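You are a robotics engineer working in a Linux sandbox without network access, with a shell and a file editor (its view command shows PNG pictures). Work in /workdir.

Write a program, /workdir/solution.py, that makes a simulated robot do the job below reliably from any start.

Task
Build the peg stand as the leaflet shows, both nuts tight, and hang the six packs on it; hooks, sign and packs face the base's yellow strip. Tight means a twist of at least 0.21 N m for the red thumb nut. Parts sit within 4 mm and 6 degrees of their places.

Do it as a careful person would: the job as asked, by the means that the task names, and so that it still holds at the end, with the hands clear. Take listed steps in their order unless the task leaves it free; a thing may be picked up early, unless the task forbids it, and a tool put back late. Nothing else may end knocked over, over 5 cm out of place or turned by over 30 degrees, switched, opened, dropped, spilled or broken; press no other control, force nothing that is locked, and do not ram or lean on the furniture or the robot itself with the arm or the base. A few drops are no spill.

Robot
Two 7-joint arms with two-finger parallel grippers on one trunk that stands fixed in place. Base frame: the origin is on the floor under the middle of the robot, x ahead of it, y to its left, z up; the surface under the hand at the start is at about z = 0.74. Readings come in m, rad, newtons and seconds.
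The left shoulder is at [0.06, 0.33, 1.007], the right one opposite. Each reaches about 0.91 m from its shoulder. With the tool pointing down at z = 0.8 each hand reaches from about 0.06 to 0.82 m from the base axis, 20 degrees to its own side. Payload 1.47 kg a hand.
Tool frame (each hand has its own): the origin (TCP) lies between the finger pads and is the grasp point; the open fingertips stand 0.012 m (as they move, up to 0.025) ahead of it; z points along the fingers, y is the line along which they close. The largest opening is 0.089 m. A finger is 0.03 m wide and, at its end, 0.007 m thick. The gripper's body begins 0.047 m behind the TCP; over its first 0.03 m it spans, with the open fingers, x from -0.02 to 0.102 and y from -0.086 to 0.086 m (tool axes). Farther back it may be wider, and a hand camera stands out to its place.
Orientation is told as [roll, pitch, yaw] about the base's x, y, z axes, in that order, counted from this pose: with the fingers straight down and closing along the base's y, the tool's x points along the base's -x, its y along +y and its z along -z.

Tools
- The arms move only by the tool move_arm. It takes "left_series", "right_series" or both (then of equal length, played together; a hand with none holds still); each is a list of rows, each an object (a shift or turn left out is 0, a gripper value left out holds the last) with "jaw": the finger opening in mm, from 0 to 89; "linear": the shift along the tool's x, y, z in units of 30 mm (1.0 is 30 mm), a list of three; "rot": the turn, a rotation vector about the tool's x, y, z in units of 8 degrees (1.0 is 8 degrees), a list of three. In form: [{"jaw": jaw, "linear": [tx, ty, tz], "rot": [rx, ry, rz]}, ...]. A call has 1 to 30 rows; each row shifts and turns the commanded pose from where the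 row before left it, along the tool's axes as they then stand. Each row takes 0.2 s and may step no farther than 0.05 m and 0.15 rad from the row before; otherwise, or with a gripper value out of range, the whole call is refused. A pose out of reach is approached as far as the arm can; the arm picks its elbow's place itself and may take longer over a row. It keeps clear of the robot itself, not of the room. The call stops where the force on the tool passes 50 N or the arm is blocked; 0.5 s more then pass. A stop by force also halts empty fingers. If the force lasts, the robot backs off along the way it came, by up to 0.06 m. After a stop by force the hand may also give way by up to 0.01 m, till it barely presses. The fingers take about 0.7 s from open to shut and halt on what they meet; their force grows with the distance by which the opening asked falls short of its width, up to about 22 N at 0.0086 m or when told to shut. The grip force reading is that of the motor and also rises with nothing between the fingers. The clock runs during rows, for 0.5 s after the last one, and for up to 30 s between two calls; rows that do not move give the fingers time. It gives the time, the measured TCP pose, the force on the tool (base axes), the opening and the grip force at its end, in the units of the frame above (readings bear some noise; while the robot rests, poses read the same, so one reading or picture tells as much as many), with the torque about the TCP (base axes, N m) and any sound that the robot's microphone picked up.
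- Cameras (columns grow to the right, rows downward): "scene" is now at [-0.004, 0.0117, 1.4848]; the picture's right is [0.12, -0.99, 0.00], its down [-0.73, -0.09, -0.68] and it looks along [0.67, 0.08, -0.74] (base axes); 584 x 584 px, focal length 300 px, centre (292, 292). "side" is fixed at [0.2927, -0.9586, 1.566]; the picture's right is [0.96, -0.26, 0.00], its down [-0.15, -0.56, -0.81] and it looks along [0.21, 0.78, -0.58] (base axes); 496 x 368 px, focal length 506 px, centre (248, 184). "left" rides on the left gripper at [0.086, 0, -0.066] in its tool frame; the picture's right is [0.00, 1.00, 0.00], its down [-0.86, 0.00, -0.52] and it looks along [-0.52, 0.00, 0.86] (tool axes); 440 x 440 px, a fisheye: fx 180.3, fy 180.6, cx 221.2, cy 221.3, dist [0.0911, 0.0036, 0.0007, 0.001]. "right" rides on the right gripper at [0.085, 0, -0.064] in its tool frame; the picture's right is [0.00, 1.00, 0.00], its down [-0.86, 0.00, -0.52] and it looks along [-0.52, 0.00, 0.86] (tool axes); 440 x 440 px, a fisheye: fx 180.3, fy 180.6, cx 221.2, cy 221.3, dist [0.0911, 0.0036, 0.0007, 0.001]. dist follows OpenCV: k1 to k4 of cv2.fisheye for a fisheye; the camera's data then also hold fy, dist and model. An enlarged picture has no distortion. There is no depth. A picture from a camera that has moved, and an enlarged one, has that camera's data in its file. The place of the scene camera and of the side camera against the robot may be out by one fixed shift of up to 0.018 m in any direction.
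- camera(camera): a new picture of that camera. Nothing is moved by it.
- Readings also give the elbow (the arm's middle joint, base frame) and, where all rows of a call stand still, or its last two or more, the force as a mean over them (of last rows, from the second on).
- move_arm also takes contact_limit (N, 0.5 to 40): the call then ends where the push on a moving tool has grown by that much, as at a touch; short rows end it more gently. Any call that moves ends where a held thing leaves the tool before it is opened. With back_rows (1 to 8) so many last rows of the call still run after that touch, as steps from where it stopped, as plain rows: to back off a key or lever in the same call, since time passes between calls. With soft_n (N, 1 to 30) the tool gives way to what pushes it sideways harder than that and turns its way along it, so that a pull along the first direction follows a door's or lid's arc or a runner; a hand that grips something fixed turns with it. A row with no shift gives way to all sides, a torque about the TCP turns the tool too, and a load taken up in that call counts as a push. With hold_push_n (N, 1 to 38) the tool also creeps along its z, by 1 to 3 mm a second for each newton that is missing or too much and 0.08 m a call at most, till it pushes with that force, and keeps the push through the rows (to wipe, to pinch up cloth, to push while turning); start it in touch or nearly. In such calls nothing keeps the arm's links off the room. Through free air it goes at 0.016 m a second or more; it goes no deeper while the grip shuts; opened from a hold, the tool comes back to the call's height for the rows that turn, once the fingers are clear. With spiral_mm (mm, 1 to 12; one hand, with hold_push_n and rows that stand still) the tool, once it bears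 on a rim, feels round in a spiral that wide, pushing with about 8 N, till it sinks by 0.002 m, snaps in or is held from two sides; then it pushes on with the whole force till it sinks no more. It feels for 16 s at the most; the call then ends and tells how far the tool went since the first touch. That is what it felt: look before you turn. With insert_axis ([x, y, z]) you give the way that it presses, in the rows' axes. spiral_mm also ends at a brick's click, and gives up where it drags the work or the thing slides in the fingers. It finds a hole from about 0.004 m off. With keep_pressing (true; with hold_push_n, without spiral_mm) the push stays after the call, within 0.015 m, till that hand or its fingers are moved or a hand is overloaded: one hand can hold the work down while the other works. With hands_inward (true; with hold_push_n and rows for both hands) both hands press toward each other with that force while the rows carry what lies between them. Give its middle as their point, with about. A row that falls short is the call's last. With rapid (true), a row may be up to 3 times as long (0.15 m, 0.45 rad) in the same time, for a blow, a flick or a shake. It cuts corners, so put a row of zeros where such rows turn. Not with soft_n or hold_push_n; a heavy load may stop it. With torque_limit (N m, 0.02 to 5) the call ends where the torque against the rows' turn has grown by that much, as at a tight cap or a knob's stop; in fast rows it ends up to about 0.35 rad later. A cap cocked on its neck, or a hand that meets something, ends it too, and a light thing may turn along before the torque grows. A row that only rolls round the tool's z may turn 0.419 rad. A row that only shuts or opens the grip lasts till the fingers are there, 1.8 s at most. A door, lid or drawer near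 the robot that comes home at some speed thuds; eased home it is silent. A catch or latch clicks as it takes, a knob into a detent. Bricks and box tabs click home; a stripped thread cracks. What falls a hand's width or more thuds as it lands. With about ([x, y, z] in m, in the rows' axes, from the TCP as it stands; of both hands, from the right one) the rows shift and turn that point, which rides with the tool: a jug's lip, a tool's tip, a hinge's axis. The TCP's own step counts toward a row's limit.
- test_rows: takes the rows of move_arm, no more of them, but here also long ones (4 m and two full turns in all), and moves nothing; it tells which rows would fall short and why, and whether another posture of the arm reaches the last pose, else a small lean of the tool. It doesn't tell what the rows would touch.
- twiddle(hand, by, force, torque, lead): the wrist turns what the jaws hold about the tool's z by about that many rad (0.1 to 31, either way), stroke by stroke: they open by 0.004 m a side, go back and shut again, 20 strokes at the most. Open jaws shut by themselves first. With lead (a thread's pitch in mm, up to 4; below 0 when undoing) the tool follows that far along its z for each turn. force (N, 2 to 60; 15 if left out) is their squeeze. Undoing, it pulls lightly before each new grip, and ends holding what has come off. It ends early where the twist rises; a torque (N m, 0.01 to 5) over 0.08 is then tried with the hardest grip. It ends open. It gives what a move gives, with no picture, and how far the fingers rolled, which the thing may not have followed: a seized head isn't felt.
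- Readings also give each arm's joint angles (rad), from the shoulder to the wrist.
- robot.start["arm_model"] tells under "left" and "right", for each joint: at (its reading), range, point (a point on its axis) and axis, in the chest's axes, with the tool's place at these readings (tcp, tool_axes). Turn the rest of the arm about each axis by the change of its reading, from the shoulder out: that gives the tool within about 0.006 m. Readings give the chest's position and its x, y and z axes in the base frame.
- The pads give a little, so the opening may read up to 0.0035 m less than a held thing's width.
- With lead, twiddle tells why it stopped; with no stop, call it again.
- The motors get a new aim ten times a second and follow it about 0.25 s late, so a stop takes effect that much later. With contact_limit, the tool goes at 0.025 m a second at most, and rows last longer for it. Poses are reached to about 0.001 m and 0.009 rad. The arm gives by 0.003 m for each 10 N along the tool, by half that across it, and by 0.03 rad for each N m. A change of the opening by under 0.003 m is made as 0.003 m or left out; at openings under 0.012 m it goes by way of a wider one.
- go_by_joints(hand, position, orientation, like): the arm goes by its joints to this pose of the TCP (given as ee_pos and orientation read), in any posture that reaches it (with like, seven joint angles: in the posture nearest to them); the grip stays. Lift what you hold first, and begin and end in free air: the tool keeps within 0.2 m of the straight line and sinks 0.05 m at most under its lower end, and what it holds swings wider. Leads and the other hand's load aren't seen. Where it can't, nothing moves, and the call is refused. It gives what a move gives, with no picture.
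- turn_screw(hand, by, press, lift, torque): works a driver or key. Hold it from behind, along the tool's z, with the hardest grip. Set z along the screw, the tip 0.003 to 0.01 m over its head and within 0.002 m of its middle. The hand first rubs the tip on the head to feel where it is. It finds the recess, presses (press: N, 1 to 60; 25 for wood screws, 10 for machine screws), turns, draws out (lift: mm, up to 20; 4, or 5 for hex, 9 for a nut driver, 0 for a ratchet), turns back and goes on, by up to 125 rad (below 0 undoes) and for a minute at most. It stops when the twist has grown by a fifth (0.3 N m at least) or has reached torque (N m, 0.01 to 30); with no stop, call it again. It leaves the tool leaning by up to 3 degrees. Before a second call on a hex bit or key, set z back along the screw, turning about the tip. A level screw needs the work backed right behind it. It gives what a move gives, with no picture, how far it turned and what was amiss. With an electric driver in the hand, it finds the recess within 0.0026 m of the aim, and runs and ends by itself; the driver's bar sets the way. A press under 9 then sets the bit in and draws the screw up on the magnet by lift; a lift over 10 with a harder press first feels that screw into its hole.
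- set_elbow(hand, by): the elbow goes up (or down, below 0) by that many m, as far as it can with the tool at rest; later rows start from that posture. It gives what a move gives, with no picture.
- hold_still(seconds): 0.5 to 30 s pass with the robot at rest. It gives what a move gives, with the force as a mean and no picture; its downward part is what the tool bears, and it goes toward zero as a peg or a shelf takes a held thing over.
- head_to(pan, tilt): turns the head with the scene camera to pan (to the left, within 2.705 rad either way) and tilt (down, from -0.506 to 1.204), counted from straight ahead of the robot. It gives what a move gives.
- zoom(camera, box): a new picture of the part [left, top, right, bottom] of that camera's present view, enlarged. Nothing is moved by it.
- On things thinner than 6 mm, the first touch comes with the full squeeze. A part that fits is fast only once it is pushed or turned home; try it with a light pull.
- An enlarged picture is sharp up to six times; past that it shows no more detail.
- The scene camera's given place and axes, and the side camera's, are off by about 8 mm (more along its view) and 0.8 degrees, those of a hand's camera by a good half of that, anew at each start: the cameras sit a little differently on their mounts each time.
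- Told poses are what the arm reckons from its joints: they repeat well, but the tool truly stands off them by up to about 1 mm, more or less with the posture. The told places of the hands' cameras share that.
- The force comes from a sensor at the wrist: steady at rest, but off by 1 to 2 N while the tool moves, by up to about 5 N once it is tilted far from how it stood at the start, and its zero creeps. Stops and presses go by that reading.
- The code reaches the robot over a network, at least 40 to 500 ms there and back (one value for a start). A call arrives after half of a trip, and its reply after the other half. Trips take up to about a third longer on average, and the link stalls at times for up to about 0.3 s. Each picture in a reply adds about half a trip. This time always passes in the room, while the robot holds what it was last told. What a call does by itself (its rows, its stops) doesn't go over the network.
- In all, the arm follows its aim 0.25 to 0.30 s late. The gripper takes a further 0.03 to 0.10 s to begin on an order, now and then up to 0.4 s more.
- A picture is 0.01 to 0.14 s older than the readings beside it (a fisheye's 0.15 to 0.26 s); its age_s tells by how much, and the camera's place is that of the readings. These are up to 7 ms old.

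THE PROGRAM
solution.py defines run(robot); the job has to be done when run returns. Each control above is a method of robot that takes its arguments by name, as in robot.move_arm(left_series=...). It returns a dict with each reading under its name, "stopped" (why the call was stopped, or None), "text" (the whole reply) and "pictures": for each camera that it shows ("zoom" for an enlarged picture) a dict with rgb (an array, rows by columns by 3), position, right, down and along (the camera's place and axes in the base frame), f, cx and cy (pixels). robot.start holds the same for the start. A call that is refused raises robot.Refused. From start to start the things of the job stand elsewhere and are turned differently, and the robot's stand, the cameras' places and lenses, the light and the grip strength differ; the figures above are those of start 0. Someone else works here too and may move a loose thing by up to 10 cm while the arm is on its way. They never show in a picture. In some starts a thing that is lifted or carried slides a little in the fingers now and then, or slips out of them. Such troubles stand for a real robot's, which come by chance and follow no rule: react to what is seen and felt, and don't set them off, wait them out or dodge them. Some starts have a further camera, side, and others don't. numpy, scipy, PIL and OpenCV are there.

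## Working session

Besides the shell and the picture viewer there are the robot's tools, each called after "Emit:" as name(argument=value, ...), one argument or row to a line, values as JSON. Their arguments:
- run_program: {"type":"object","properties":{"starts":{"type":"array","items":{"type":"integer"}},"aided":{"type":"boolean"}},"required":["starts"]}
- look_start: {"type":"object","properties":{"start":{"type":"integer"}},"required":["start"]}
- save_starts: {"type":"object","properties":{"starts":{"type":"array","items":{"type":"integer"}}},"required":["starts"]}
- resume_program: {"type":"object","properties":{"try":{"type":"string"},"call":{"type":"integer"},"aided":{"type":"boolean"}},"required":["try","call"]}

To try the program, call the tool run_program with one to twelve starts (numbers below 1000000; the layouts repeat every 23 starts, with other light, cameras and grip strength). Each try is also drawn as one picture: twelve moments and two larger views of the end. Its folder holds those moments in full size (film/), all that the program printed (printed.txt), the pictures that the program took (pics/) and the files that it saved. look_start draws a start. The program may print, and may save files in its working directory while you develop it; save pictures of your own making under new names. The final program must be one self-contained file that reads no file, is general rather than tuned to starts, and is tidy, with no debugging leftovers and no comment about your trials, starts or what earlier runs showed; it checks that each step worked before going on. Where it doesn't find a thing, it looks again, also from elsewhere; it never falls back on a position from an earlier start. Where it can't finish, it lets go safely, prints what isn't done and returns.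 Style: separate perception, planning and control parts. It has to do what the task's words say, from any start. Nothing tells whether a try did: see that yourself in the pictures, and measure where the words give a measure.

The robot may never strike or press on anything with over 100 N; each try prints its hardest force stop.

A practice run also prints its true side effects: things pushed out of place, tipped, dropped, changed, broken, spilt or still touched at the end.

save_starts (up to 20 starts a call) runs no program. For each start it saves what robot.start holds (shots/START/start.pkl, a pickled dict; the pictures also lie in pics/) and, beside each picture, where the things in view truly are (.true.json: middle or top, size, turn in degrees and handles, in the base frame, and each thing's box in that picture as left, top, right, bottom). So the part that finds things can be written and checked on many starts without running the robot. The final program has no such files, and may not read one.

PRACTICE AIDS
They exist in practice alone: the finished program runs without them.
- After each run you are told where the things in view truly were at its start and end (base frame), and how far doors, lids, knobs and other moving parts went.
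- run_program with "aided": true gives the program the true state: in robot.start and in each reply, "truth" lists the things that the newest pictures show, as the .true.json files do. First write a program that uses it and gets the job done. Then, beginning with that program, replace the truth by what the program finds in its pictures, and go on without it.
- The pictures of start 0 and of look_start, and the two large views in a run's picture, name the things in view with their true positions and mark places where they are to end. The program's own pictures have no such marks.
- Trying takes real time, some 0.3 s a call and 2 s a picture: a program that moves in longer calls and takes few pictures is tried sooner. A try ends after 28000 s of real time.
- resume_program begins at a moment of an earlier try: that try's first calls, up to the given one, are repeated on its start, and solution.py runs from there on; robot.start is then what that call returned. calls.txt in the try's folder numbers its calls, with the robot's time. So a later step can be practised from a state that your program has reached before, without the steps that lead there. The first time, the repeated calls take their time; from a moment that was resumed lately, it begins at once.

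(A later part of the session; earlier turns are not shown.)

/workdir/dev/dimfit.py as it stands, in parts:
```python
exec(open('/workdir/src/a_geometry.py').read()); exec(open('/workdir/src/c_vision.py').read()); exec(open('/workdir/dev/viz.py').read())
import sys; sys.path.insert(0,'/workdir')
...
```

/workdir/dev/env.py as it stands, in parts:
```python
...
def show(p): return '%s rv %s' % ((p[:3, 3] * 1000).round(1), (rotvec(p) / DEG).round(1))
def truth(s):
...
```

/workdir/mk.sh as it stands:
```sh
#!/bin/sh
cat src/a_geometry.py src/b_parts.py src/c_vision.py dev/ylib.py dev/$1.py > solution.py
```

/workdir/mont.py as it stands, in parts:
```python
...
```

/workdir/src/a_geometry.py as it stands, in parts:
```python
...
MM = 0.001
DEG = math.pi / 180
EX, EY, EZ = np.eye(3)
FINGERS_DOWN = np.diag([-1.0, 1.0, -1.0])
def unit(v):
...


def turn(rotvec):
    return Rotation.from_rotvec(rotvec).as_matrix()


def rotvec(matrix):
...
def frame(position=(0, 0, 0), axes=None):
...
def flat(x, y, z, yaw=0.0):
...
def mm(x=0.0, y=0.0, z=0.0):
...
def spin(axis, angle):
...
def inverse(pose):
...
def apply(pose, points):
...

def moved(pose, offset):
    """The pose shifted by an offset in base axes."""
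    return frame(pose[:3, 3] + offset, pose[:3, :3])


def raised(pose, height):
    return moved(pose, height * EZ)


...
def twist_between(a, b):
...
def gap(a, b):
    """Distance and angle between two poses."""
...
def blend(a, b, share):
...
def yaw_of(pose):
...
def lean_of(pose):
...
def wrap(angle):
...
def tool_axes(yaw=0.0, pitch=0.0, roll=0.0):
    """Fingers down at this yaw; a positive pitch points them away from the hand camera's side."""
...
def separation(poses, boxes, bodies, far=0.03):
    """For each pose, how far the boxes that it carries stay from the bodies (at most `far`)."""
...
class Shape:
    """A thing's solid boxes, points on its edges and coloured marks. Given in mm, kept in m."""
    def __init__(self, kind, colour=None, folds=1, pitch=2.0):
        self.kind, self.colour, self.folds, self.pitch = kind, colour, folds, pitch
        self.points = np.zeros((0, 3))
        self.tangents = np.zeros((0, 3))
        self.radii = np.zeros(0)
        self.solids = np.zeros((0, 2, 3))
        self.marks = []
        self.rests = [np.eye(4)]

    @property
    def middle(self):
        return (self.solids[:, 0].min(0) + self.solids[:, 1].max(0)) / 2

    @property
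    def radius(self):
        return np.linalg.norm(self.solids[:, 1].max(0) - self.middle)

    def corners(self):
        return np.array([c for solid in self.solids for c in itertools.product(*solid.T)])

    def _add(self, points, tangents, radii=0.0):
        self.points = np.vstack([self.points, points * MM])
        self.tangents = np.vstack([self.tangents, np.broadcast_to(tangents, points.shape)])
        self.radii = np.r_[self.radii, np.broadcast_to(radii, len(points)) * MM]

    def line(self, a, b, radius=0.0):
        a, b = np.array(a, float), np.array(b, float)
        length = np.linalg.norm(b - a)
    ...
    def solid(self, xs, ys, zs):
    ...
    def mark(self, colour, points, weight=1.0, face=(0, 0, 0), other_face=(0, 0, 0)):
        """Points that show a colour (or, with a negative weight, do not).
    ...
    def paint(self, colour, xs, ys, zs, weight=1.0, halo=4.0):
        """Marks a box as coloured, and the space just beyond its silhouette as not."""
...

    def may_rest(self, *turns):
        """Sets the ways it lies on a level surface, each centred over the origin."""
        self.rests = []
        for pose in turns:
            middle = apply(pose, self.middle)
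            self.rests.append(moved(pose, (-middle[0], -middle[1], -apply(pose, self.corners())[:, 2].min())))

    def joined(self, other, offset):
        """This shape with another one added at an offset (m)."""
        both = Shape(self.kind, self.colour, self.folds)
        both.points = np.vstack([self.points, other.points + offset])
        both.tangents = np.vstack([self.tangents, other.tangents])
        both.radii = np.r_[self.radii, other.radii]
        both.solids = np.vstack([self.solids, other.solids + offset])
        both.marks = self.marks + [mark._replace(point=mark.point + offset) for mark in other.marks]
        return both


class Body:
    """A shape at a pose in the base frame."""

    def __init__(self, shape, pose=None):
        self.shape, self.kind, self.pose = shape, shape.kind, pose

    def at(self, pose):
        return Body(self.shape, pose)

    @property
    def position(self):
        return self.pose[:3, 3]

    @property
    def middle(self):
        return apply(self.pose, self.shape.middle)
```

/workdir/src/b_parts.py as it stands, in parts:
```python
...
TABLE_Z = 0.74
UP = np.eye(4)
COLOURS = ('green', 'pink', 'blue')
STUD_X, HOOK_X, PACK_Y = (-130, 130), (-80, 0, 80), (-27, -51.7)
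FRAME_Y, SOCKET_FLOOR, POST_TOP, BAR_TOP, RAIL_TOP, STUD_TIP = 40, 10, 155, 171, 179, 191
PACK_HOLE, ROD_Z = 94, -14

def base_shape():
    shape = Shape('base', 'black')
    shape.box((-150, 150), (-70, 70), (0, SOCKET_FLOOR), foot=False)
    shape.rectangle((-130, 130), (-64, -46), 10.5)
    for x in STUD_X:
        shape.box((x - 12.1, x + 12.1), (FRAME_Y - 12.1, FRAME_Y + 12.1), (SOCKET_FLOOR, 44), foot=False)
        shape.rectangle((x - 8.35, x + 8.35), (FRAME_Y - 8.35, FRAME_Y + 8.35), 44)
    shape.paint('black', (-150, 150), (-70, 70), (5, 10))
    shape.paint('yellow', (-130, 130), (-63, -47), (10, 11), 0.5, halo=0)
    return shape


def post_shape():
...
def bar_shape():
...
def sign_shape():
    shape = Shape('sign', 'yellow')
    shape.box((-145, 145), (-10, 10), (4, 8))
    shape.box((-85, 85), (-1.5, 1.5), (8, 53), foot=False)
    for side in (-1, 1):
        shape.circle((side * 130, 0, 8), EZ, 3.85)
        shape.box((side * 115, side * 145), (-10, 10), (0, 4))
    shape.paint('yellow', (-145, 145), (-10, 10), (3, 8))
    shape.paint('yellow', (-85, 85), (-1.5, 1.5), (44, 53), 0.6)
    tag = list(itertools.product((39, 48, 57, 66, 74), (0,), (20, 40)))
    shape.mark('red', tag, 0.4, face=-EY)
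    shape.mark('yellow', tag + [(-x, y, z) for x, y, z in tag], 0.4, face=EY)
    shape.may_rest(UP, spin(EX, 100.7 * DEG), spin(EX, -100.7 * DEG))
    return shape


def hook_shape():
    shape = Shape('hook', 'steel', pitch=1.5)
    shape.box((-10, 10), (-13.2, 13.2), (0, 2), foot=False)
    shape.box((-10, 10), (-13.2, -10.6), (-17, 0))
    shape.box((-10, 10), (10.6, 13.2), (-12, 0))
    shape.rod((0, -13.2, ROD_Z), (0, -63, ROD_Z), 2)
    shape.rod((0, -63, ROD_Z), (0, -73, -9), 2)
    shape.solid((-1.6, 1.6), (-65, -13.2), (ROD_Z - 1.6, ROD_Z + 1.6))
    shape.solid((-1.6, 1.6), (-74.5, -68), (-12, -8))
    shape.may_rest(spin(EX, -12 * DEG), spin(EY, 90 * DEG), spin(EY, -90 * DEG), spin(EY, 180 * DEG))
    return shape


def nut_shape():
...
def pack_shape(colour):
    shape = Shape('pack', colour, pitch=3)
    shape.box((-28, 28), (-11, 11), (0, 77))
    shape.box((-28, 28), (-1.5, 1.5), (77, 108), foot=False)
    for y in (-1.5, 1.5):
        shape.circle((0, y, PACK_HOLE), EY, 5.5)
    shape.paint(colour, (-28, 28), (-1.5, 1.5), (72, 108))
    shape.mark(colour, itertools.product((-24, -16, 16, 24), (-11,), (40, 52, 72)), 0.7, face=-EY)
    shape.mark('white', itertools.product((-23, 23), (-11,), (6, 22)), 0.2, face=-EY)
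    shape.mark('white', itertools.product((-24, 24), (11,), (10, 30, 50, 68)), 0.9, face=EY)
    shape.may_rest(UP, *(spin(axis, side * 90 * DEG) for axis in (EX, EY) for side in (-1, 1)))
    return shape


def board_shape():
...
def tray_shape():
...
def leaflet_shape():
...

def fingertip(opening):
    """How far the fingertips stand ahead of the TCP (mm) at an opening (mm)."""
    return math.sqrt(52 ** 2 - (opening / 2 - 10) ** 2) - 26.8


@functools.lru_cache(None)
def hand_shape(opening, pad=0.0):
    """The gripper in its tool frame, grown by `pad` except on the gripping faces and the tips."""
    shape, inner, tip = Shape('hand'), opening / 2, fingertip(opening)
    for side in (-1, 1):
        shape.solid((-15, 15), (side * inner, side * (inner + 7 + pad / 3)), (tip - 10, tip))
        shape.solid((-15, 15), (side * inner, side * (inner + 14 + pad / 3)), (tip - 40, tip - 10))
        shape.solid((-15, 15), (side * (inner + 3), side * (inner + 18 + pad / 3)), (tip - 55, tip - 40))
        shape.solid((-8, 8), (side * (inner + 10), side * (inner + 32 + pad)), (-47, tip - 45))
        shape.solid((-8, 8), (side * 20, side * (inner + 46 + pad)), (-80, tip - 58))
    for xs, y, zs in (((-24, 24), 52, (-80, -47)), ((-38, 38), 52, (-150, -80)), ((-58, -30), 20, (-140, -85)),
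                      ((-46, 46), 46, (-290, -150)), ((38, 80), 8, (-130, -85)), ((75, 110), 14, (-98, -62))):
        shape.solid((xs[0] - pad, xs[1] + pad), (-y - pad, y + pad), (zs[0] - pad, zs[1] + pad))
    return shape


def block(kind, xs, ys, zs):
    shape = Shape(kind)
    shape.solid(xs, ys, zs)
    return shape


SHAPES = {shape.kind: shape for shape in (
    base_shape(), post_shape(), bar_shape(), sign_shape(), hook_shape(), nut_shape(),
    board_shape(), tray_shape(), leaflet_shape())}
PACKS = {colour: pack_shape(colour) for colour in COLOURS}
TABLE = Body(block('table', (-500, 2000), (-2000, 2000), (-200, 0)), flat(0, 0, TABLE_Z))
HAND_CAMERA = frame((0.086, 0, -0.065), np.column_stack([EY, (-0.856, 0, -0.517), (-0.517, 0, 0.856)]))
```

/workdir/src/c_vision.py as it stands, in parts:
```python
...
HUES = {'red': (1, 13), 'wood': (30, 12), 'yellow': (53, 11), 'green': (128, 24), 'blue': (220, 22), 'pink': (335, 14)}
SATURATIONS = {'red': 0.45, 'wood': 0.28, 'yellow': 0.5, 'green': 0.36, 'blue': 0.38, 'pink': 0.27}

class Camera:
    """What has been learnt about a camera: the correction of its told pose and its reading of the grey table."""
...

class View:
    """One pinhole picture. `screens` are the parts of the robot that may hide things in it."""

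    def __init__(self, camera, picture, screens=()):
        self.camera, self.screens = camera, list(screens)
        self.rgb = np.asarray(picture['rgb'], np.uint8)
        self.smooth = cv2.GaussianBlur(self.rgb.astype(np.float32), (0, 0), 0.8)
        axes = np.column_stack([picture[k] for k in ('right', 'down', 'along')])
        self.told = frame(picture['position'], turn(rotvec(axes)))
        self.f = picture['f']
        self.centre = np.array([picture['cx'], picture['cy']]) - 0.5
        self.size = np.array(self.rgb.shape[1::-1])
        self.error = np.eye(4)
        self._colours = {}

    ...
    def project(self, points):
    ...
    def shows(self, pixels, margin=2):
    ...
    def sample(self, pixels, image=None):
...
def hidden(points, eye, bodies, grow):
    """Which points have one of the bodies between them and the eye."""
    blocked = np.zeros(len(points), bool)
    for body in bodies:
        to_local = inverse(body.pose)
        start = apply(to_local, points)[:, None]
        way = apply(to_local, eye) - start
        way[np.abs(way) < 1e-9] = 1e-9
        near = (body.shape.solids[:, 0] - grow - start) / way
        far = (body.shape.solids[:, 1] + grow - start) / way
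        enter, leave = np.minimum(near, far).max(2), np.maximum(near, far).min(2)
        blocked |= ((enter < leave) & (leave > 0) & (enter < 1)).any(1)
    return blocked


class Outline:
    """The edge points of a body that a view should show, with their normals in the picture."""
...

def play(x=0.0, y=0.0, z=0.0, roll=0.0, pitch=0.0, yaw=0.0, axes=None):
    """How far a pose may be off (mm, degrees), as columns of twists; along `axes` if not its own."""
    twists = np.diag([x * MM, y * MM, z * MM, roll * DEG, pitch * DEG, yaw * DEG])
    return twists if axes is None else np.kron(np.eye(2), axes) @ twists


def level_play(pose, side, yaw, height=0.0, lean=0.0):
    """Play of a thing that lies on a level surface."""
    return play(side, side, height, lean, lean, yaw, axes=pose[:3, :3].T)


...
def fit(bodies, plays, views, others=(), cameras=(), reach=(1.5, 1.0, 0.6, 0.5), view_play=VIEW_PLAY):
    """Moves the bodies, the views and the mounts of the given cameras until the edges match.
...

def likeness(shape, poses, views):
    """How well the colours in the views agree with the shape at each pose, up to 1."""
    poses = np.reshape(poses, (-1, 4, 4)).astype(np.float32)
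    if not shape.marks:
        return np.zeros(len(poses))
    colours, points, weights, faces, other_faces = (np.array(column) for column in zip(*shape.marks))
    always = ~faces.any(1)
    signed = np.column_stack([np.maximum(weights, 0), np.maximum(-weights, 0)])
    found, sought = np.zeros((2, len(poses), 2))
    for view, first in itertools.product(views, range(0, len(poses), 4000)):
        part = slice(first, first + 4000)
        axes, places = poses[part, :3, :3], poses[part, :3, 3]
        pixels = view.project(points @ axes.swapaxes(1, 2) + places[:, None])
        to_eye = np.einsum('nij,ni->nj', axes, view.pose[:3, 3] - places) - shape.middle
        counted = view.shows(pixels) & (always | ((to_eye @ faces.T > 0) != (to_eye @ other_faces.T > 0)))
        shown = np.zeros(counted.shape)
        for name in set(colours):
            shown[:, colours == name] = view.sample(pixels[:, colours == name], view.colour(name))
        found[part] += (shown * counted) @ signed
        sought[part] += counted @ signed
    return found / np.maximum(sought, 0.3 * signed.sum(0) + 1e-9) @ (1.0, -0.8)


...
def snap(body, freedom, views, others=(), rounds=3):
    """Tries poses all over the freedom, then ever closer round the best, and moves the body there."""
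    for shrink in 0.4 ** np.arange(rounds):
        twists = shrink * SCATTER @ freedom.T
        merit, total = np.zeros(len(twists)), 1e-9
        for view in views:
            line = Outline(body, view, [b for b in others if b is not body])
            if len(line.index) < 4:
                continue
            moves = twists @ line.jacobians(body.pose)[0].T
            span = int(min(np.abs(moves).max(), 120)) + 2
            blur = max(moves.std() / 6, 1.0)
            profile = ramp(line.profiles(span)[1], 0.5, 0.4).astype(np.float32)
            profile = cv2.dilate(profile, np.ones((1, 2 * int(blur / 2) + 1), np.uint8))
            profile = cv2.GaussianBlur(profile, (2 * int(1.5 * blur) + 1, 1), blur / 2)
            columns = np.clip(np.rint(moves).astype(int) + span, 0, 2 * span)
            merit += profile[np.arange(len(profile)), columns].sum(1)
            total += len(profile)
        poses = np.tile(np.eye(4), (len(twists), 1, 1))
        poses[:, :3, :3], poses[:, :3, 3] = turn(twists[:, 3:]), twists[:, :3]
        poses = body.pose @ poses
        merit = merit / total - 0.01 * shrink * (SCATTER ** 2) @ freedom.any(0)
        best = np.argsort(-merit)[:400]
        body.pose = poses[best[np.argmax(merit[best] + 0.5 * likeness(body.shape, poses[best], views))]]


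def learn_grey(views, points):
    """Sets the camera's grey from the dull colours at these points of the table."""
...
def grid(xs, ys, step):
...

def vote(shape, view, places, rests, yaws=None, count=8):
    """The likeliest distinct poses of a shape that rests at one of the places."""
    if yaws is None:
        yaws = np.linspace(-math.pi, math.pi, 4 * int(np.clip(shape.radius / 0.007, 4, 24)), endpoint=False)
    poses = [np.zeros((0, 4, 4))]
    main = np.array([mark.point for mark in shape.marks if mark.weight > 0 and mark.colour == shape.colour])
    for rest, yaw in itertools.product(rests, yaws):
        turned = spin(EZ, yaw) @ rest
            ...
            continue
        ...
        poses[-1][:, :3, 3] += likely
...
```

```bash
cd /workdir && python3 - <<'E'
import re
a=open('src/a_geometry.py').read()
a=a.replace('''        self.rests = [np.eye(4)]

''','''        self.rests, self.leans, self.grips = [np.eye(4)], [], []

''')
a=a.replace('''    def may_rest(self, *turns):
        """Sets the ways it lies on a level surface, each centred over the origin."""
        self.rests = []
        for pose in turns:
            middle = apply(pose, self.middle)
            self.rests.append(moved(pose, (-middle[0], -middle[1], -apply(pose, self.corners())[:, 2].min())))

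    def joined(self, other, offset):
        """This shape with another one added at an offset (m)."""
        both = Shape(self.kind, self.colour, self.folds)
        both.points = np.vstack([self.points, other.points + offset])
        both.tangents = np.vstack([self.tangents, other.tangents])
        both.radii = np.r_[self.radii, other.radii]
        both.solids = np.vstack([self.solids, other.solids + offset])
        both.marks = self.marks + [mark._replace(point=mark.point + offset) for mark in other.marks]
        return both
''','''    def lying(self, *turns):
        """Its poses when it lies turned like this on a level surface, over the origin."""
        return [moved(pose, -np.r_[apply(pose, self.middle)[:2], apply(pose, self.corners())[:, 2].min()])
                for pose in turns]

    def include(self, other, offset):
        """Adds another shape at an offset (m)."""
        self.points = np.vstack([self.points, other.points + offset])
        self.tangents = np.vstack([self.tangents, other.tangents])
        self.radii = np.r_[self.radii, other.radii]
        self.solids = np.vstack([self.solids, other.solids + offset])
        self.marks += [mark._replace(point=mark.point + offset) for mark in other.marks]

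    def twins(self, pose):
        """The poses in which it looks the same as in this one."""
        if self.folds > 4 and lean_of(pose) > 8 * DEG:
            pose = pose @ spin(EZ, math.atan2(pose[2, 1], pose[2, 0]))
        return np.array([pose @ spin(EZ, 2 * math.pi * k / self.folds) for k in range(self.folds)])
''')
a=a.replace('''    """A shape at a pose in the base frame."""

    def __init__(self, shape, pose=None):
        self.shape, self.kind, self.pose = shape, shape.kind, pose
''','''    """A shape at a pose in the base frame; `slot` is its place in the stand once it is mounted."""

    def __init__(self, shape, pose=None):
        self.shape, self.kind, self.pose, self.slot = shape, shape.kind, pose, None
''')
a=a.replace('''    def corners(self):
        return np.array([c for solid in self.solids for c in itertools.product(*solid.T)])
''','''    def corners(self):
        picks = np.array(list(itertools.product((0, 1), repeat=3)))
        return self.solids[:, picks, range(3)].reshape(-1, 3)
''')
a=a.replace('''def turn(rotvec):''','''def turn(rotvec):''')
a=a.replace('''def raised(pose, height):''','''def raised(pose, height):''')
a=a.replace('''def moved(pose, offset):
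    """The pose shifted by an offset in base axes."""
    return frame(pose[:3, 3] + offset, pose[:3, :3])
''','''def moved(poses, offset):
    """The poses shifted by an offset in base axes."""
    poses = np.array(poses)
    poses[..., :3, 3] += offset
    return poses
''')
open('src/a_geometry.py','w').write(a)
b=open('src/b_parts.py').read()
b=re.sub(r'shape\.may_rest\(',r'shape.rests = shape.lying(',b)
i=b.index('def fingertip'); j=b.index('SHAPES = {')
hand='''def fingertip(opening):
    """How far the fingertips stand ahead of the TCP (mm) at an opening (mm)."""
    return math.sqrt(52 ** 2 - (opening / 2 - 10) ** 2) - 26.8


@functools.lru_cache(None)
def hand_shape(opening, pad=0.0, whole=True):
    """The gripper in its tool frame, grown by `pad` except round the fingers; fingers alone unless `whole`."""
    shape, inner, tip = Shape('hand'), opening / 2, fingertip(opening)
    for side in (-1, 1):
        shape.solid((-15, 15), (side * inner, side * (inner + 7)), (tip - 10, tip))
        shape.solid((-15, 15), (side * inner, side * (inner + 14)), (tip - 40, tip - 10))
        shape.solid((-15, 15), (side * (inner + 3), side * (inner + 18)), (tip - 55, tip - 40))
        shape.solid((-8, 8), (side * (inner + 10), side * (inner + 32 + pad)), (-47, tip - 45))
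        shape.solid((-8, 8), (side * 20, side * (min(inner + 50, 88) + pad)), (-80, tip - 58))
    body = (((-24, 24), 52, (-80, -47)), ((-38, 38), 52, (-150, -80)), ((-58, -30), 20, (-140, -85)),
            ((-46, 46), 46, (-290, -150)), ((38, 80), 8, (-130, -85)), ((75, 110), 14, (-98, -62)))
    for xs, y, zs in body if whole else body[:1]:
        shape.solid((xs[0] - pad, xs[1] + pad), (-y - pad, y + pad), (zs[0] - pad, zs[1] + pad))
    return shape


def block(kind, xs, ys, zs):
    shape = Shape(kind)
    shape.solid(xs, ys, zs)
    return shape


Grip = collections.namedtuple('Grip', 'pose width opening squeeze cost')


def add_grips(shape, point, across, width, gap, pitches, overlaps, offsets=(0,), squeeze=0.0, cost=0.0):
    """Grips that close along `across` on a point, the fingers pitched about that line (mm, degrees).

    The fingertips pass the point by an overlap, and the pads' middles lie beside it by an offset.
    """
    for side, pitch, overlap, offset in itertools.product((1, -1), pitches, overlaps, offsets):
        z = turn(across * pitch * DEG) @ -EZ
        x = np.cross(across, z)
        position = point - z * (fingertip(width) - overlap) + x * offset
        pose = frame(position * MM, np.column_stack([side * x, side * across, z]))
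        if separation(pose, hand_shape(width + 1).solids, [Body(shape, UP)])[0] > -0.2 * MM:
            weakness = abs(offset) / 20 + (max(overlaps) - overlap) / 12
            shape.grips.append(Grip(pose, width, width + 2 * gap, squeeze, cost + weakness))


'''
# hand model first, so that the parts can carry their grips
head=b[:b.index('def base_shape')]; parts=b[b.index('def base_shape'):i]; tail=b[j:]
parts=parts.replace('''    shape.paint('yellow', (-130, 130), (-63, -47), (10, 11), 0.5, halo=0)
''','''    shape.paint('yellow', (-130, 130), (-63, -47), (10, 11), 0.5, halo=0)
    for x, across in itertools.product(STUD_X, (EX, EY)):
        add_grips(shape, (x, FRAME_Y, 32), across, 24.2, 9, range(-45, 46, 15), (12,))
''')
parts=parts.replace('''    shape.rests = shape.lying(UP, spin(EY, 90 * DEG))
''','''    shape.rests = shape.lying(UP, spin(EY, 90 * DEG))
    add_grips(shape, (0, 0, 128), EY, 16.1, 11, range(0, 51, 10), (12,))
    add_grips(shape, (0, 0, 110), EY, 16.1, 11, (60, 70), (1, -1), (0,), cost=0.5)
''')
parts=parts.replace('''    shape.rests = shape.lying(UP, spin(EX, 90 * DEG))
''','''    shape.rests = shape.lying(UP, spin(EX, 90 * DEG))
    for pitch, overlap in ((0, 6.3), (10, 3.8), (20, 1.4)):
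        add_grips(shape, (0, 0, 8), EY, 24.7, 8, {pitch, -pitch}, (overlap,), cost=pitch / 25)
''')
parts=parts.replace('''spin(EX, -100.7 * DEG))
''','''spin(EX, -100.7 * DEG))
    add_grips(shape, (0, 0, 28), EY, 2.9, 12, range(-30, 31, 10), (12,))
''')
parts=parts.replace('''spin(EY, -90 * DEG), spin(EY, 180 * DEG))
''','''spin(EY, -90 * DEG), spin(EY, 180 * DEG))
    add_grips(shape, (0, 0, -3), EY, 26.4, 8, range(-40, 41, 10), (5,))
''')
parts=parts.replace('''    shape.rests = shape.lying(UP, spin(EY, 90 * DEG), spin(EY, 180 * DEG))
''','''    shape.rests = shape.lying(UP, spin(EY, 90 * DEG), spin(EY, 180 * DEG))
    shape.leans = shape.lying(*(spin(EY, lean * DEG) for lean in (22, 40, 58, 122, 140, 158)))
    add_grips(shape, (0, 0, 10.5), EY, 28.1, 7, (0,), (7.5,))
    add_grips(shape, (0, 0, 10.5), EY, 28.1, 6, range(0, 106, 15), (7, 4), (0, -5, 5, -10, 10), cost=0.2)
    add_grips(shape, (0, 0, 7.5), EY, 28.1, 6, (120, 135, 150, 180), (4,), (0, -5, 5, -10, 10), cost=0.5)
''')
parts=parts.replace('''for side in (-1, 1)))
    return shape
''','''for side in (-1, 1)))
    add_grips(shape, (0, 0.5, 75), EX, 55.1, 6, (-25, -15, 0, 8, 15, 25, 35), (9,), squeeze=52.6)
    return shape
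''')
tail='''SHAPES = {shape.kind: shape for shape in (
    base_shape(), post_shape(), bar_shape(), sign_shape(), hook_shape(), nut_shape(),
    board_shape(), tray_shape(), leaflet_shape())}
PACKS = {colour: pack_shape(colour) for colour in COLOURS}
TABLE = Body(block('table', (-500, 2000), (-2000, 2000), (-200, 0)), flat(0, 0, TABLE_Z))


class Slot:
    """A part's place in the stand.

    `pose` is given in the base's frame. `hosts` are the slots that carry it, and `seat` is their joint
    shape in this slot's frame. `entry` is the way in, `mouth` the height (mm) at which the part could
    first touch, and `foci` are the points (mm) to look at, all in the slot's frame.
    """

    def __init__(self, name, shape, place, hosts=(), mouth=0.0, foci=((0, 0, 0),), entry=None):
        self.name, self.shape, self.pose, self.hosts = name, shape, mm(*place), hosts
        self.mouth, self.foci = mouth * MM, np.array(foci) * MM
        self.entry = [mm(z=mouth + 10)] if entry is None else entry
        self.seat = Shape('seat')
        for host in hosts:
            self.seat.include(host.shape, host.pose[:3, 3] - self.pose[:3, 3])


def leaflet_steps():
    """The slots in the leaflet's order."""
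    sides, studs = ('left', 'right'), [(x, 0, 10) for x in STUD_X]
    base = Slot('base', SHAPES['base'], (0, 0, 0))
    posts = [Slot(f'{side} post', SHAPES['post'], (x, FRAME_Y, SOCKET_FLOOR), [base], 34, [(0, 0, 35)])
             for side, x in zip(sides, STUD_X)]
    bar = Slot('cross bar', SHAPES['bar'], (0, FRAME_Y, POST_TOP), posts, STUD_TIP - POST_TOP,
               [(x, 0, 40) for x in STUD_X])
    hooks = [Slot(f'hook for the {colour} packs', SHAPES['hook'], (x, FRAME_Y, BAR_TOP), [bar], 17, [(0, -10, 5)])
             for colour, x in zip(COLOURS, HOOK_X)]
    sign = Slot('sign', SHAPES['sign'], (0, FRAME_Y, BAR_TOP), posts, STUD_TIP - BAR_TOP,
                [(x, 0, 22) for x in STUD_X])
    nuts = [Slot(f'{side} nut', SHAPES['nut'], (x, FRAME_Y, RAIL_TOP), [post], STUD_TIP - RAIL_TOP, [(0, 0, 15)])
            for side, x, post in zip(sides, STUD_X, posts)]
    packs = []
    for (row, y), (colour, x, hook) in itertools.product(zip(('rear', 'front'), PACK_Y), zip(COLOURS, HOOK_X, hooks)):
        hole_z = ROD_Z - 3.5
        way = ((-95, -30), (-86, -9), (-73, -9), (-63, ROD_Z), (y, ROD_Z))
        packs.append(Slot(f'{row} {colour} pack', PACKS[colour], (x, FRAME_Y + y, BAR_TOP + hole_z - PACK_HOLE), [hook],
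                          foci=[(0, -70 - y, PACK_HOLE)], entry=[mm(0, a - y, b - hole_z) for a, b in way]))
    return [base, *posts, bar, *hooks, sign, *nuts, *packs]


STEPS = leaflet_steps()
'''.replace("sides, studs = ('left', 'right'), [(x, 0, 10) for x in STUD_X]","sides = ('left', 'right')")
open('src/b_parts.py','w').write(head+hand+parts+tail)
E
python3 - <<'E'
import time; t=time.time()
exec(open('/workdir/dev/env.py').read())
print(time.time()-t)
for k,s in list(SHAPES.items())+list(PACKS.items())[:1]: print(k,len(s.grips),len(s.solids),len(s.points),len(s.marks), show(s.grips[0].pose) if s.grips else '')
E
```

```text
0.3032829761505127
base 54 3 574 100 [-130.    49.3   41.3] rv [100.8 100.8 -41.8]
post 20 2 258 64 [  0.    0.  141.2] rv [  0. 180.   0.]
bar 10 7 760 64 [ 0.   0.  26.8] rv [  0. 180.   0.]
sign 14 4 616 126 [-6.2  0.  38.8] rv [  0. 150.   0.]
hook 18 5 320 0 [-12.9   0.   12.4] rv [  0. 140.   0.]
nut 202 4 137 48 [ 0.  0. 28.] rv [  0. 180.   0.]
board 0 4 390 128 
tray 0 5 432 128 
leaflet 0 1 308 94 
green 14 2 324 68 [ 0.   6.1 86.9] rv [113.4 113.4 -25.1]
```

```bash
cd /workdir && grep -h "spiral" dev/e*.py | cut -c1-220 | head -8; grep -h -i "sank\|felt\|twiddle" runs/0*/log.txt | cut -c1-330 | head -14; grep -h "^[0-9]* go \[[2-5]" runs/015*/log.txt | cut -c1-250 | head -12; cat runs/015*/printed.txt | head
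```

```text
    if y.pose('left')[2, 3] > T[2, 3] + .003: y.go('left', y.aim['left'], still=6, hold_push_n=10, spiral_mm=4)
    if y.pose('left')[2, 3] > T[2, 3] + .003: y.go('left', y.aim['left'], still=6, hold_push_n=10, spiral_mm=4)
    if y.pose('left')[2, 3] > T[2, 3] + .003: y.go('left', y.aim['left'], still=6, hold_push_n=10, spiral_mm=4)
    if y.pose('left')[2, 3] > T[2, 3] + .003: y.go('left', y.aim['left'], still=6, hold_push_n=10, spiral_mm=4)
    if y.pose('left')[2, 3] > T[2, 3] - .004: y.go('left', y.aim['left'], still=6, hold_push_n=8, spiral_mm=3)
        y.go('left', y.aim['left'], still=6, hold_push_n=15, spiral_mm=4); print(y.last['text'][-900:])
        y.go('left', y.aim['left'], still=6, hold_push_n=15, spiral_mm=4)
    y.go('left', y.aim['left'], still=6, hold_push_n=10, spiral_mm=4)
73.3 go {'hold_push_n': 15, 'spiral_mm': 4} err [  1.2  -0.5 -31.3] [ 0.45  0.7  -0.11] left at [ 559.7 -118.3  891.8] F [-0.3, 0.3, -0.3] T [0.0, 0.0, -0.01] w 0.0161 28.0 | stopped in row 7 (left hand): it sank and bears again, or is held from two sides; the commanded pose is now the measured one {'the left tool went since the
stopped in row 7 (left hand): it sank and bears again, or is held from two sides; the commanded pose is now the measured one
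33 go [15, 4] e[-2.5  0.2 -0.1] [633.1 130.5 890.4] F 0.0 -0.2 -0.3 T 0.01 0.03 -0.01 w 16.1 row 7 (left hand): it sank and bears again, or is held from two sides {'ool went since the first touch': [-0.0023, 0.0003, -0.0001]}
77 go [15, 4] e[-0.4  1.2 -0. ] [ 558.5 -114.9  890.9] F -0.6 0.0 -0.2 T 0.0 0.1 -0.02 w 16.1 row 7 (left hand): it sank and bears again, or is held from two sides {'ool went since the first touch': [-0.0005, 0.0012, -0.0002]}
125 go [10, 4] e[ -3.   -3.6 -19. ] [594.5   2.9 920.3] F -0.3 0.5 1.1 T -0.03 -0.01 0.0 w 24.7 row 7 (left hand): it sank and bears again, or is held from two sides {'ool went since the first touch': [-0.0038, -0.0027, -0.0191]}
183 go [10, 4] e[ -3.9   0.8 -16.1] [594.2   7.7 928.7] F 0.2 0.4 0.9 T -0.05 0.0 -0.01 w 26.4 row 7 (left hand): it sank and bears again, or is held from two sides {'ool went since the first touch': [-0.0043, 0.0008, -0.0162]}
258 twiddle{'by': 25, 'lead': 1.0, 'torque': 0.3, 'force': 15} [482.8 473.3 979.3] F 0.0 0.2 -0.1 T -0.03 -0.01 0.0 w 0.0 e shut, and hold nothing {'fingers rolled': 0.0, 'strokes': 0}
236 go [10, 4] e[  3.7   0.8 -11.1] [598.8   7.7 953.2] F -0.1 0.3 0.2 T -0.05 0.0 0.0 w 2.9 row 7 (left hand): it sank and bears again, or is held from two sides {'ool went since the first touch': [0.0043, 0.0016, -0.0107]}
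280 twiddle{'by': 25, 'lead': 1.0, 'torque': 0.3, 'force': 15} [633.8 139.1 955.8] F 0.1 1.3 0.1 T -0.01 -0.02 -0.01 w 16.8 ut on nothing {'fingers rolled': 1.047, 'strokes': 1}
339 twiddle{'by': 25, 'lead': 1.0, 'torque': 0.3, 'force': 15} [633.3 131.1 952.5] F 0.2 -0.1 -0.4 T 0.0 0.03 -0.01 w 42.0  {'fingers rolled': 17.104, 'strokes': 6}
401 twiddle{'by': 25, 'lead': 1.0, 'torque': 0.3, 'force': 15} [633.7 131.6 950.3] F 0.1 0.2 -0.3 T -0.03 -0.01 -0.03 w 42.0  {'fingers rolled': 15.708, 'strokes': 6}
436 twiddle{'by': 25, 'lead': 1.0, 'torque': 0.3, 'force': 15} [633.4 132.5 950. ] F -0.2 0.4 -0.1 T -0.07 -0.04 -0.01 w 42.5 t the wrist rose to the torque asked for {'fingers rolled': 4.957, 'strokes': 4}
208 go [5] e[0.1 0.3 0.8] [571.9 -69.4 928.4] F 0.0 0.1 0.4 T -0.01 -0.01 -0.02 w 26.4  
230 go [5] e[-0.7  0.1 13.1] [593.8   6.5 959.4] F -0.1 0.1 -0.4 T -0.02 -0.03 -0.02 w 3.1 row 7 (left hand): the force on the tool changed by as much as was asked 
276 go [4] e[0.9 0.  7.2] [634.  132.8 954.1] F 0.3 0.2 0.0 T -0.05 0.0 -0.02 w 28.1 row 5 (left hand): the force on the tool changed by as much as was asked 
470 go [4] e[-27.2   8.4   0.7] [506.1 118.2 896.9] F -0.7 -0.4 0.1 T 0.07 0.08 0.04 w 55.2 row 1 (right hand): the force on the tool changed by as much as was asked 
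472 go [3] e[-80.3  24.    5. ] [505.9 117.9 896.7] F -0.6 0.1 -0.1 T 0.06 0.1 0.04 w 55.2 row 2 (right hand): the force on the tool changed by as much as was asked 
```

```bash
cd /workdir && python3 - <<'E'
c=open('src/c_vision.py').read()
c=c.replace('''def play(x=0.0, y=0.0, z=0.0, roll=0.0, pitch=0.0, yaw=0.0, axes=None):
    """How far a pose may be off (mm, degrees), as columns of twists; along `axes` if not its own."""
    twists = np.diag([x * MM, y * MM, z * MM, roll * DEG, pitch * DEG, yaw * DEG])
    return twists if axes is None else np.kron(np.eye(2), axes) @ twists


def level_play(pose, side, yaw, height=0.0, lean=0.0):
    """Play of a thing that lies on a level surface."""
    return play(side, side, height, lean, lean, yaw, axes=pose[:3, :3].T)
''','''def play(x=0.0, y=0.0, z=0.0, roll=0.0, pitch=0.0, yaw=0.0, about=UP):
    """How far a pose may be off (mm, degrees) along and about the axes of a frame, as columns of twists."""
    twists = np.kron(np.eye(2), about[:3, :3])
    twists[:3, 3:] = np.cross(about[:3, 3], about[:3, :3].T).T
    return twists * (x * MM, y * MM, z * MM, roll * DEG, pitch * DEG, yaw * DEG)


def level_play(body, side, height=0.0):
    """Play of a thing that lies or stands somewhere and may be off sideways by so many mm."""
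    yaw, lean = min(side * MM / body.shape.radius / DEG, 12), WOBBLE.get(body.kind, 0.0)
    return play(side, side, height, lean, lean, yaw, frame(body.shape.middle, body.pose[:3, :3].T))
''')
c=c.replace('''SATURATIONS = {''','''WOBBLE = {'post': 1.0, 'hook': 2.5, 'pack': 2.0, 'nut': 9.0, 'leaflet': 2.0}
SATURATIONS = {''')
c=c.replace('''def likeness(shape, poses, views):
    """How well the colours in the views agree with the shape at each pose, up to 1."""''','''def likeness(shape, poses, views, others=None):
    """How well the colours in the views agree with the shape at each pose, up to 1.

    With `others`, marks that they or the robot hide at the first pose are left out.
    """''')
c=c.replace('''        shown = np.zeros(counted.shape)
''','''        if others is not None:
            counted &= ~hidden(apply(poses[0], points), view.pose[:3, 3], list(others) + view.screens, -MM)
        shown = np.zeros(counted.shape)
''')
c=c.replace('''    for shrink in 0.4 ** np.arange(rounds):''','''    others = [b for b in others if b is not body]
    for shrink in 0.4 ** np.arange(rounds):''').replace('''            line = Outline(body, view, [b for b in others if b is not body])
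            if len(line.index) < 4:
                continue
            moves''','''            line = Outline(body, view, others)
            if len(line.index) < 4:
                continue
            moves''').replace('likeness(body.shape, poses[best], views))]]','likeness(body.shape, poses[best], views, others))]]')
c=c.replace('''    blocked = np.zeros(len(points), bool)
    for body in bodies:
        to_local = inverse(body.pose)
        start = apply(to_local, points)[:, None]
''','''    blocked = np.zeros(len(points), bool)
    sight = eye - points
    for body in bodies:
        to_middle = body.middle - points
        share = np.clip((to_middle * sight).sum(1) / (sight ** 2).sum(1), 0, 1)
        if not np.any(np.linalg.norm(to_middle - share[:, None] * sight, axis=1) < body.shape.radius + MM):
            continue
        to_local = inverse(body.pose)
        start = apply(to_local, points)[:, None]
''')
i=c.index('def vote')
c=c[:i]+'''def vote(shape, view, places, rests, claimed, count):
    """The likeliest distinct poses of a shape that rests at one of the places, but not in claimed pixels."""
    main = np.array([mark.point for mark in shape.marks if mark.weight > 0 and mark.colour == shape.colour])
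    free = view.colour(shape.colour) * ~claimed
    steps = 4 * int(np.clip(shape.radius / 0.007, 4, 24))
    poses = [np.zeros((0, 4, 4))]
    for rest in rests:
        repeats = shape.folds if abs(rest[2, 2]) > 0.99 else 1
        for yaw in np.arange(steps // repeats) * 2 * math.pi / steps:
            turned = spin(EZ, yaw) @ rest
            pixels = view.project(places[:, None] + apply(turned, main[::max(1, len(main) // 5)]))
            likely = places[(view.sample(pixels, free) * view.shows(pixels)).mean(1) > 0.4]
            poses.append(moved(np.tile(turned, (len(likely), 1, 1)), likely))
    poses = np.concatenate(poses)
    merit, chosen = likeness(shape, poses, [view]), []
    middles = poses[:, :3, :3] @ shape.middle + poses[:, :3, 3]
    while len(chosen) < count and len(poses) and merit.max() > 0.2:
        best = merit.argmax()
        chosen.append(poses[best])
        if shape.folds > 4:
            alike = poses[:, :3, 2] @ poses[best, :3, 2] > 0.85
        else:
            alike = np.einsum('nij,ij->n', poses[:, :3, :3], poses[best, :3, :3]) > 2.4
        merit[alike & (np.linalg.norm(middles - middles[best], axis=1) < 0.025)] = 0
    return chosen


def silhouettes(view, bodies):
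    """The pixels that the bodies cover."""
    mask = np.zeros(view.rgb.shape[:2], np.uint8)
    for body in bodies:
        corners = apply(body.pose, body.shape.corners()).reshape(-1, 8, 3)
        for box in corners[((corners - view.pose[:3, 3]) @ view.pose[:3, 2]).min(1) > 0.01]:
            cv2.fillConvexPoly(mask, cv2.convexHull(np.rint(view.project(box)).astype(np.int32)), 1)
    return mask > 0


def locate(shape, guess, views, others, side, height=0.0):
    """A body of this shape fitted to the views near the guess, and how well it matches them, up to 1."""
    body = Body(shape, guess)
    snap(body, level_play(body, side, height), views, others)
    support = fit([body], [level_play(body, side / 2, height / 2)], views, others, view_play=play())[0]
    if not shape.marks:
        return body, support
    return body, (support + 2 * likeness(shape, body.pose, views, others)[0]) / 3
'''
open('src/c_vision.py','w').write(c)
a=open('src/a_geometry.py').read()
a=a.replace('''    @property
    def middle(self):
        return (self.solids''','''    @functools.cached_property
    def middle(self):
        return (self.solids''').replace('''    @property
    def radius(self):''','''    @functools.cached_property
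    def radius(self):''')
a=a.replace('''    @property
    def middle(self):
        return apply(self.pose, self.shape.middle)
''','''    @property
    def middle(self):
        return apply(self.pose, self.shape.middle)

    @property
    def corners(self):
        return apply(self.pose, self.shape.corners())

    def clearance(self, bodies, far=0.03):
        return separation(self.pose, self.shape.solids, bodies, far)[0]
''')
open('src/a_geometry.py','w').write(a)
E
cat > src/d_world.py <<'E'


# ---------------------------------------------------------------------------
# Perception: what stands where
# ---------------------------------------------------------------------------

FIXTURES = ('board', 'tray', 'leaflet')
FLOORS = {'board': 12 * MM, 'tray': 4 * MM, 'base': SOCKET_FLOOR * MM}
HOMES = {'post': ('board', [mm(x, 80, 12) for x in (-45, 45)]),
         'hook': ('board', [mm(x, 0, 43) for x in (-60, 0, 60)]),
         'pack': ('tray', [mm(x, y, 4) for x in (-45, 45) for y in (-65, 0, 65)])}
WORK_AREA = ((0.2, 0.95), (-0.6, 0.62))
FOUND = 0.5


class Mishap(Exception):
    """A step did not go as planned; the scene has to be looked at anew."""


class World:
    """What is known about the things on the table."""

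    def __init__(self):
        self.bodies, self.front = [], WORK_AREA[0][0]

    def one(self, kind):
        return next((body for body in self.bodies if body.kind == kind), None)

    def mounted(self, slot):
        if not slot.hosts:
            return self.one('base')
        return next((body for body in self.bodies if body.slot is slot), None)

    def loose(self, shape):
        return [body for body in self.bodies if body.shape is shape and body.slot is None]

    def others(self, *left_out):
        return [body for body in self.bodies if body not in left_out]

    def forget(self, body):
        self.bodies = self.others(body)

    def lacks(self, shape):
        wanted = max(1, sum(slot.shape is shape for slot in STEPS))
        return wanted - sum(body.shape is shape for body in self.bodies)

    def put_base(self, pose):
        """Moves the base together with all that is mounted on it."""
        base = self.one('base')
        shift = pose @ inverse(base.pose)
        for body in self.bodies:
            if body is base or body.slot:
                body.pose = shift @ body.pose

    def goal(self, slot):
        """Where a slot's part belongs, going by the parts that carry it."""
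        hosts = [self.mounted(host) for host in slot.hosts]
        if hosts[0].kind != 'post':
            return hosts[0].pose @ inverse(slot.hosts[0].pose) @ slot.pose
        studs = np.array([apply(post.pose, (STUD_TIP - SOCKET_FLOOR - 8) * MM * EZ) for post in hosts])
        across = studs[1] - studs[0] if len(studs) > 1 else self.one('base').pose[:3, 0]
        return flat(*studs.mean(0)[:2], TABLE_Z + slot.pose[2, 3], math.atan2(across[1], across[0]))

    def homes(self, shape):
        """The places in which a part of this kind is supplied."""
        kind, places = HOMES.get(shape.kind, (None, ()))
        holder = self.one(kind)
        return [holder.pose @ place for place in places] if holder else []

    def on_floor(self, points):
        """The points set onto the table, or onto the board, tray or base where these cover it."""
        points = np.array(points)
        points[:, 2] = TABLE_Z
        for body in self.bodies:
            if body.kind in FLOORS:
                local = apply(inverse(body.pose), points)[:, :2]
                low, high = body.shape.solids[0, :, :2]
                points[np.all((local > low) & (local < high), 1), 2] += FLOORS[body.kind]
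        return points


class Survey:
    """Brings the world up to date from a picture of much of the table."""

    def __init__(self, world, view):
        self.world, self.view = world, view

    def run(self):
        self.track()
        for shape in (*(SHAPES[kind] for kind in ('base', *FIXTURES)), *PACKS.values(),
                      *(SHAPES[kind] for kind in ('bar', 'sign', 'post', 'hook', 'nut'))):
            self.seek(shape)

    def exposed(self, body):
        """The share of a body that the picture should show."""
        points = apply(body.pose, body.shape.points[::4])
        screens = self.world.others(body) + self.view.screens
        return np.mean(self.view.shows(self.view.project(points))
                       & ~hidden(points, self.view.pose[:3, 3], screens, -MM))

    def track(self):
        """Follows things that have shifted a little, and forgets those that are gone from their places."""
        for body in list(self.world.bodies):
            if body.slot is not None or self.exposed(body) < 0.5:
                continue
            seen, merit = locate(body.shape, body.pose, [self.view], self.world.others(body), 7)
            if merit < 0.7 * FOUND:
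                self.world.forget(body)
            elif merit > FOUND and np.abs(seen.corners - body.corners).max() > 5 * MM and body.kind != 'nut':
                if body.kind == 'base':
                    self.world.put_base(seen.pose)
                body.pose = seen.pose

    def seek(self, shape):
        """Adds the missing things of a shape: first from their homes, else from anywhere."""
        for guesses in (self.world.homes, self.votes):
            if self.world.lacks(shape) <= 0:
                return
            found = [locate(shape, guess, [self.view], self.world.bodies, 10)
                     for guess in guesses(shape) if self.has_room(Body(shape, guess), 12 * MM)]
            found = [(body, merit + self.bonus(body)) for body, merit in found if merit > FOUND]
            for body, merit in sorted(found, key=lambda pair: -pair[1]):
                if self.world.lacks(shape) > 0 and self.has_room(body, 6 * MM):
                    self.world.bodies.append(body)

    def has_room(self, body, overlap):
        """Whether the body could be there without sticking in another thing."""
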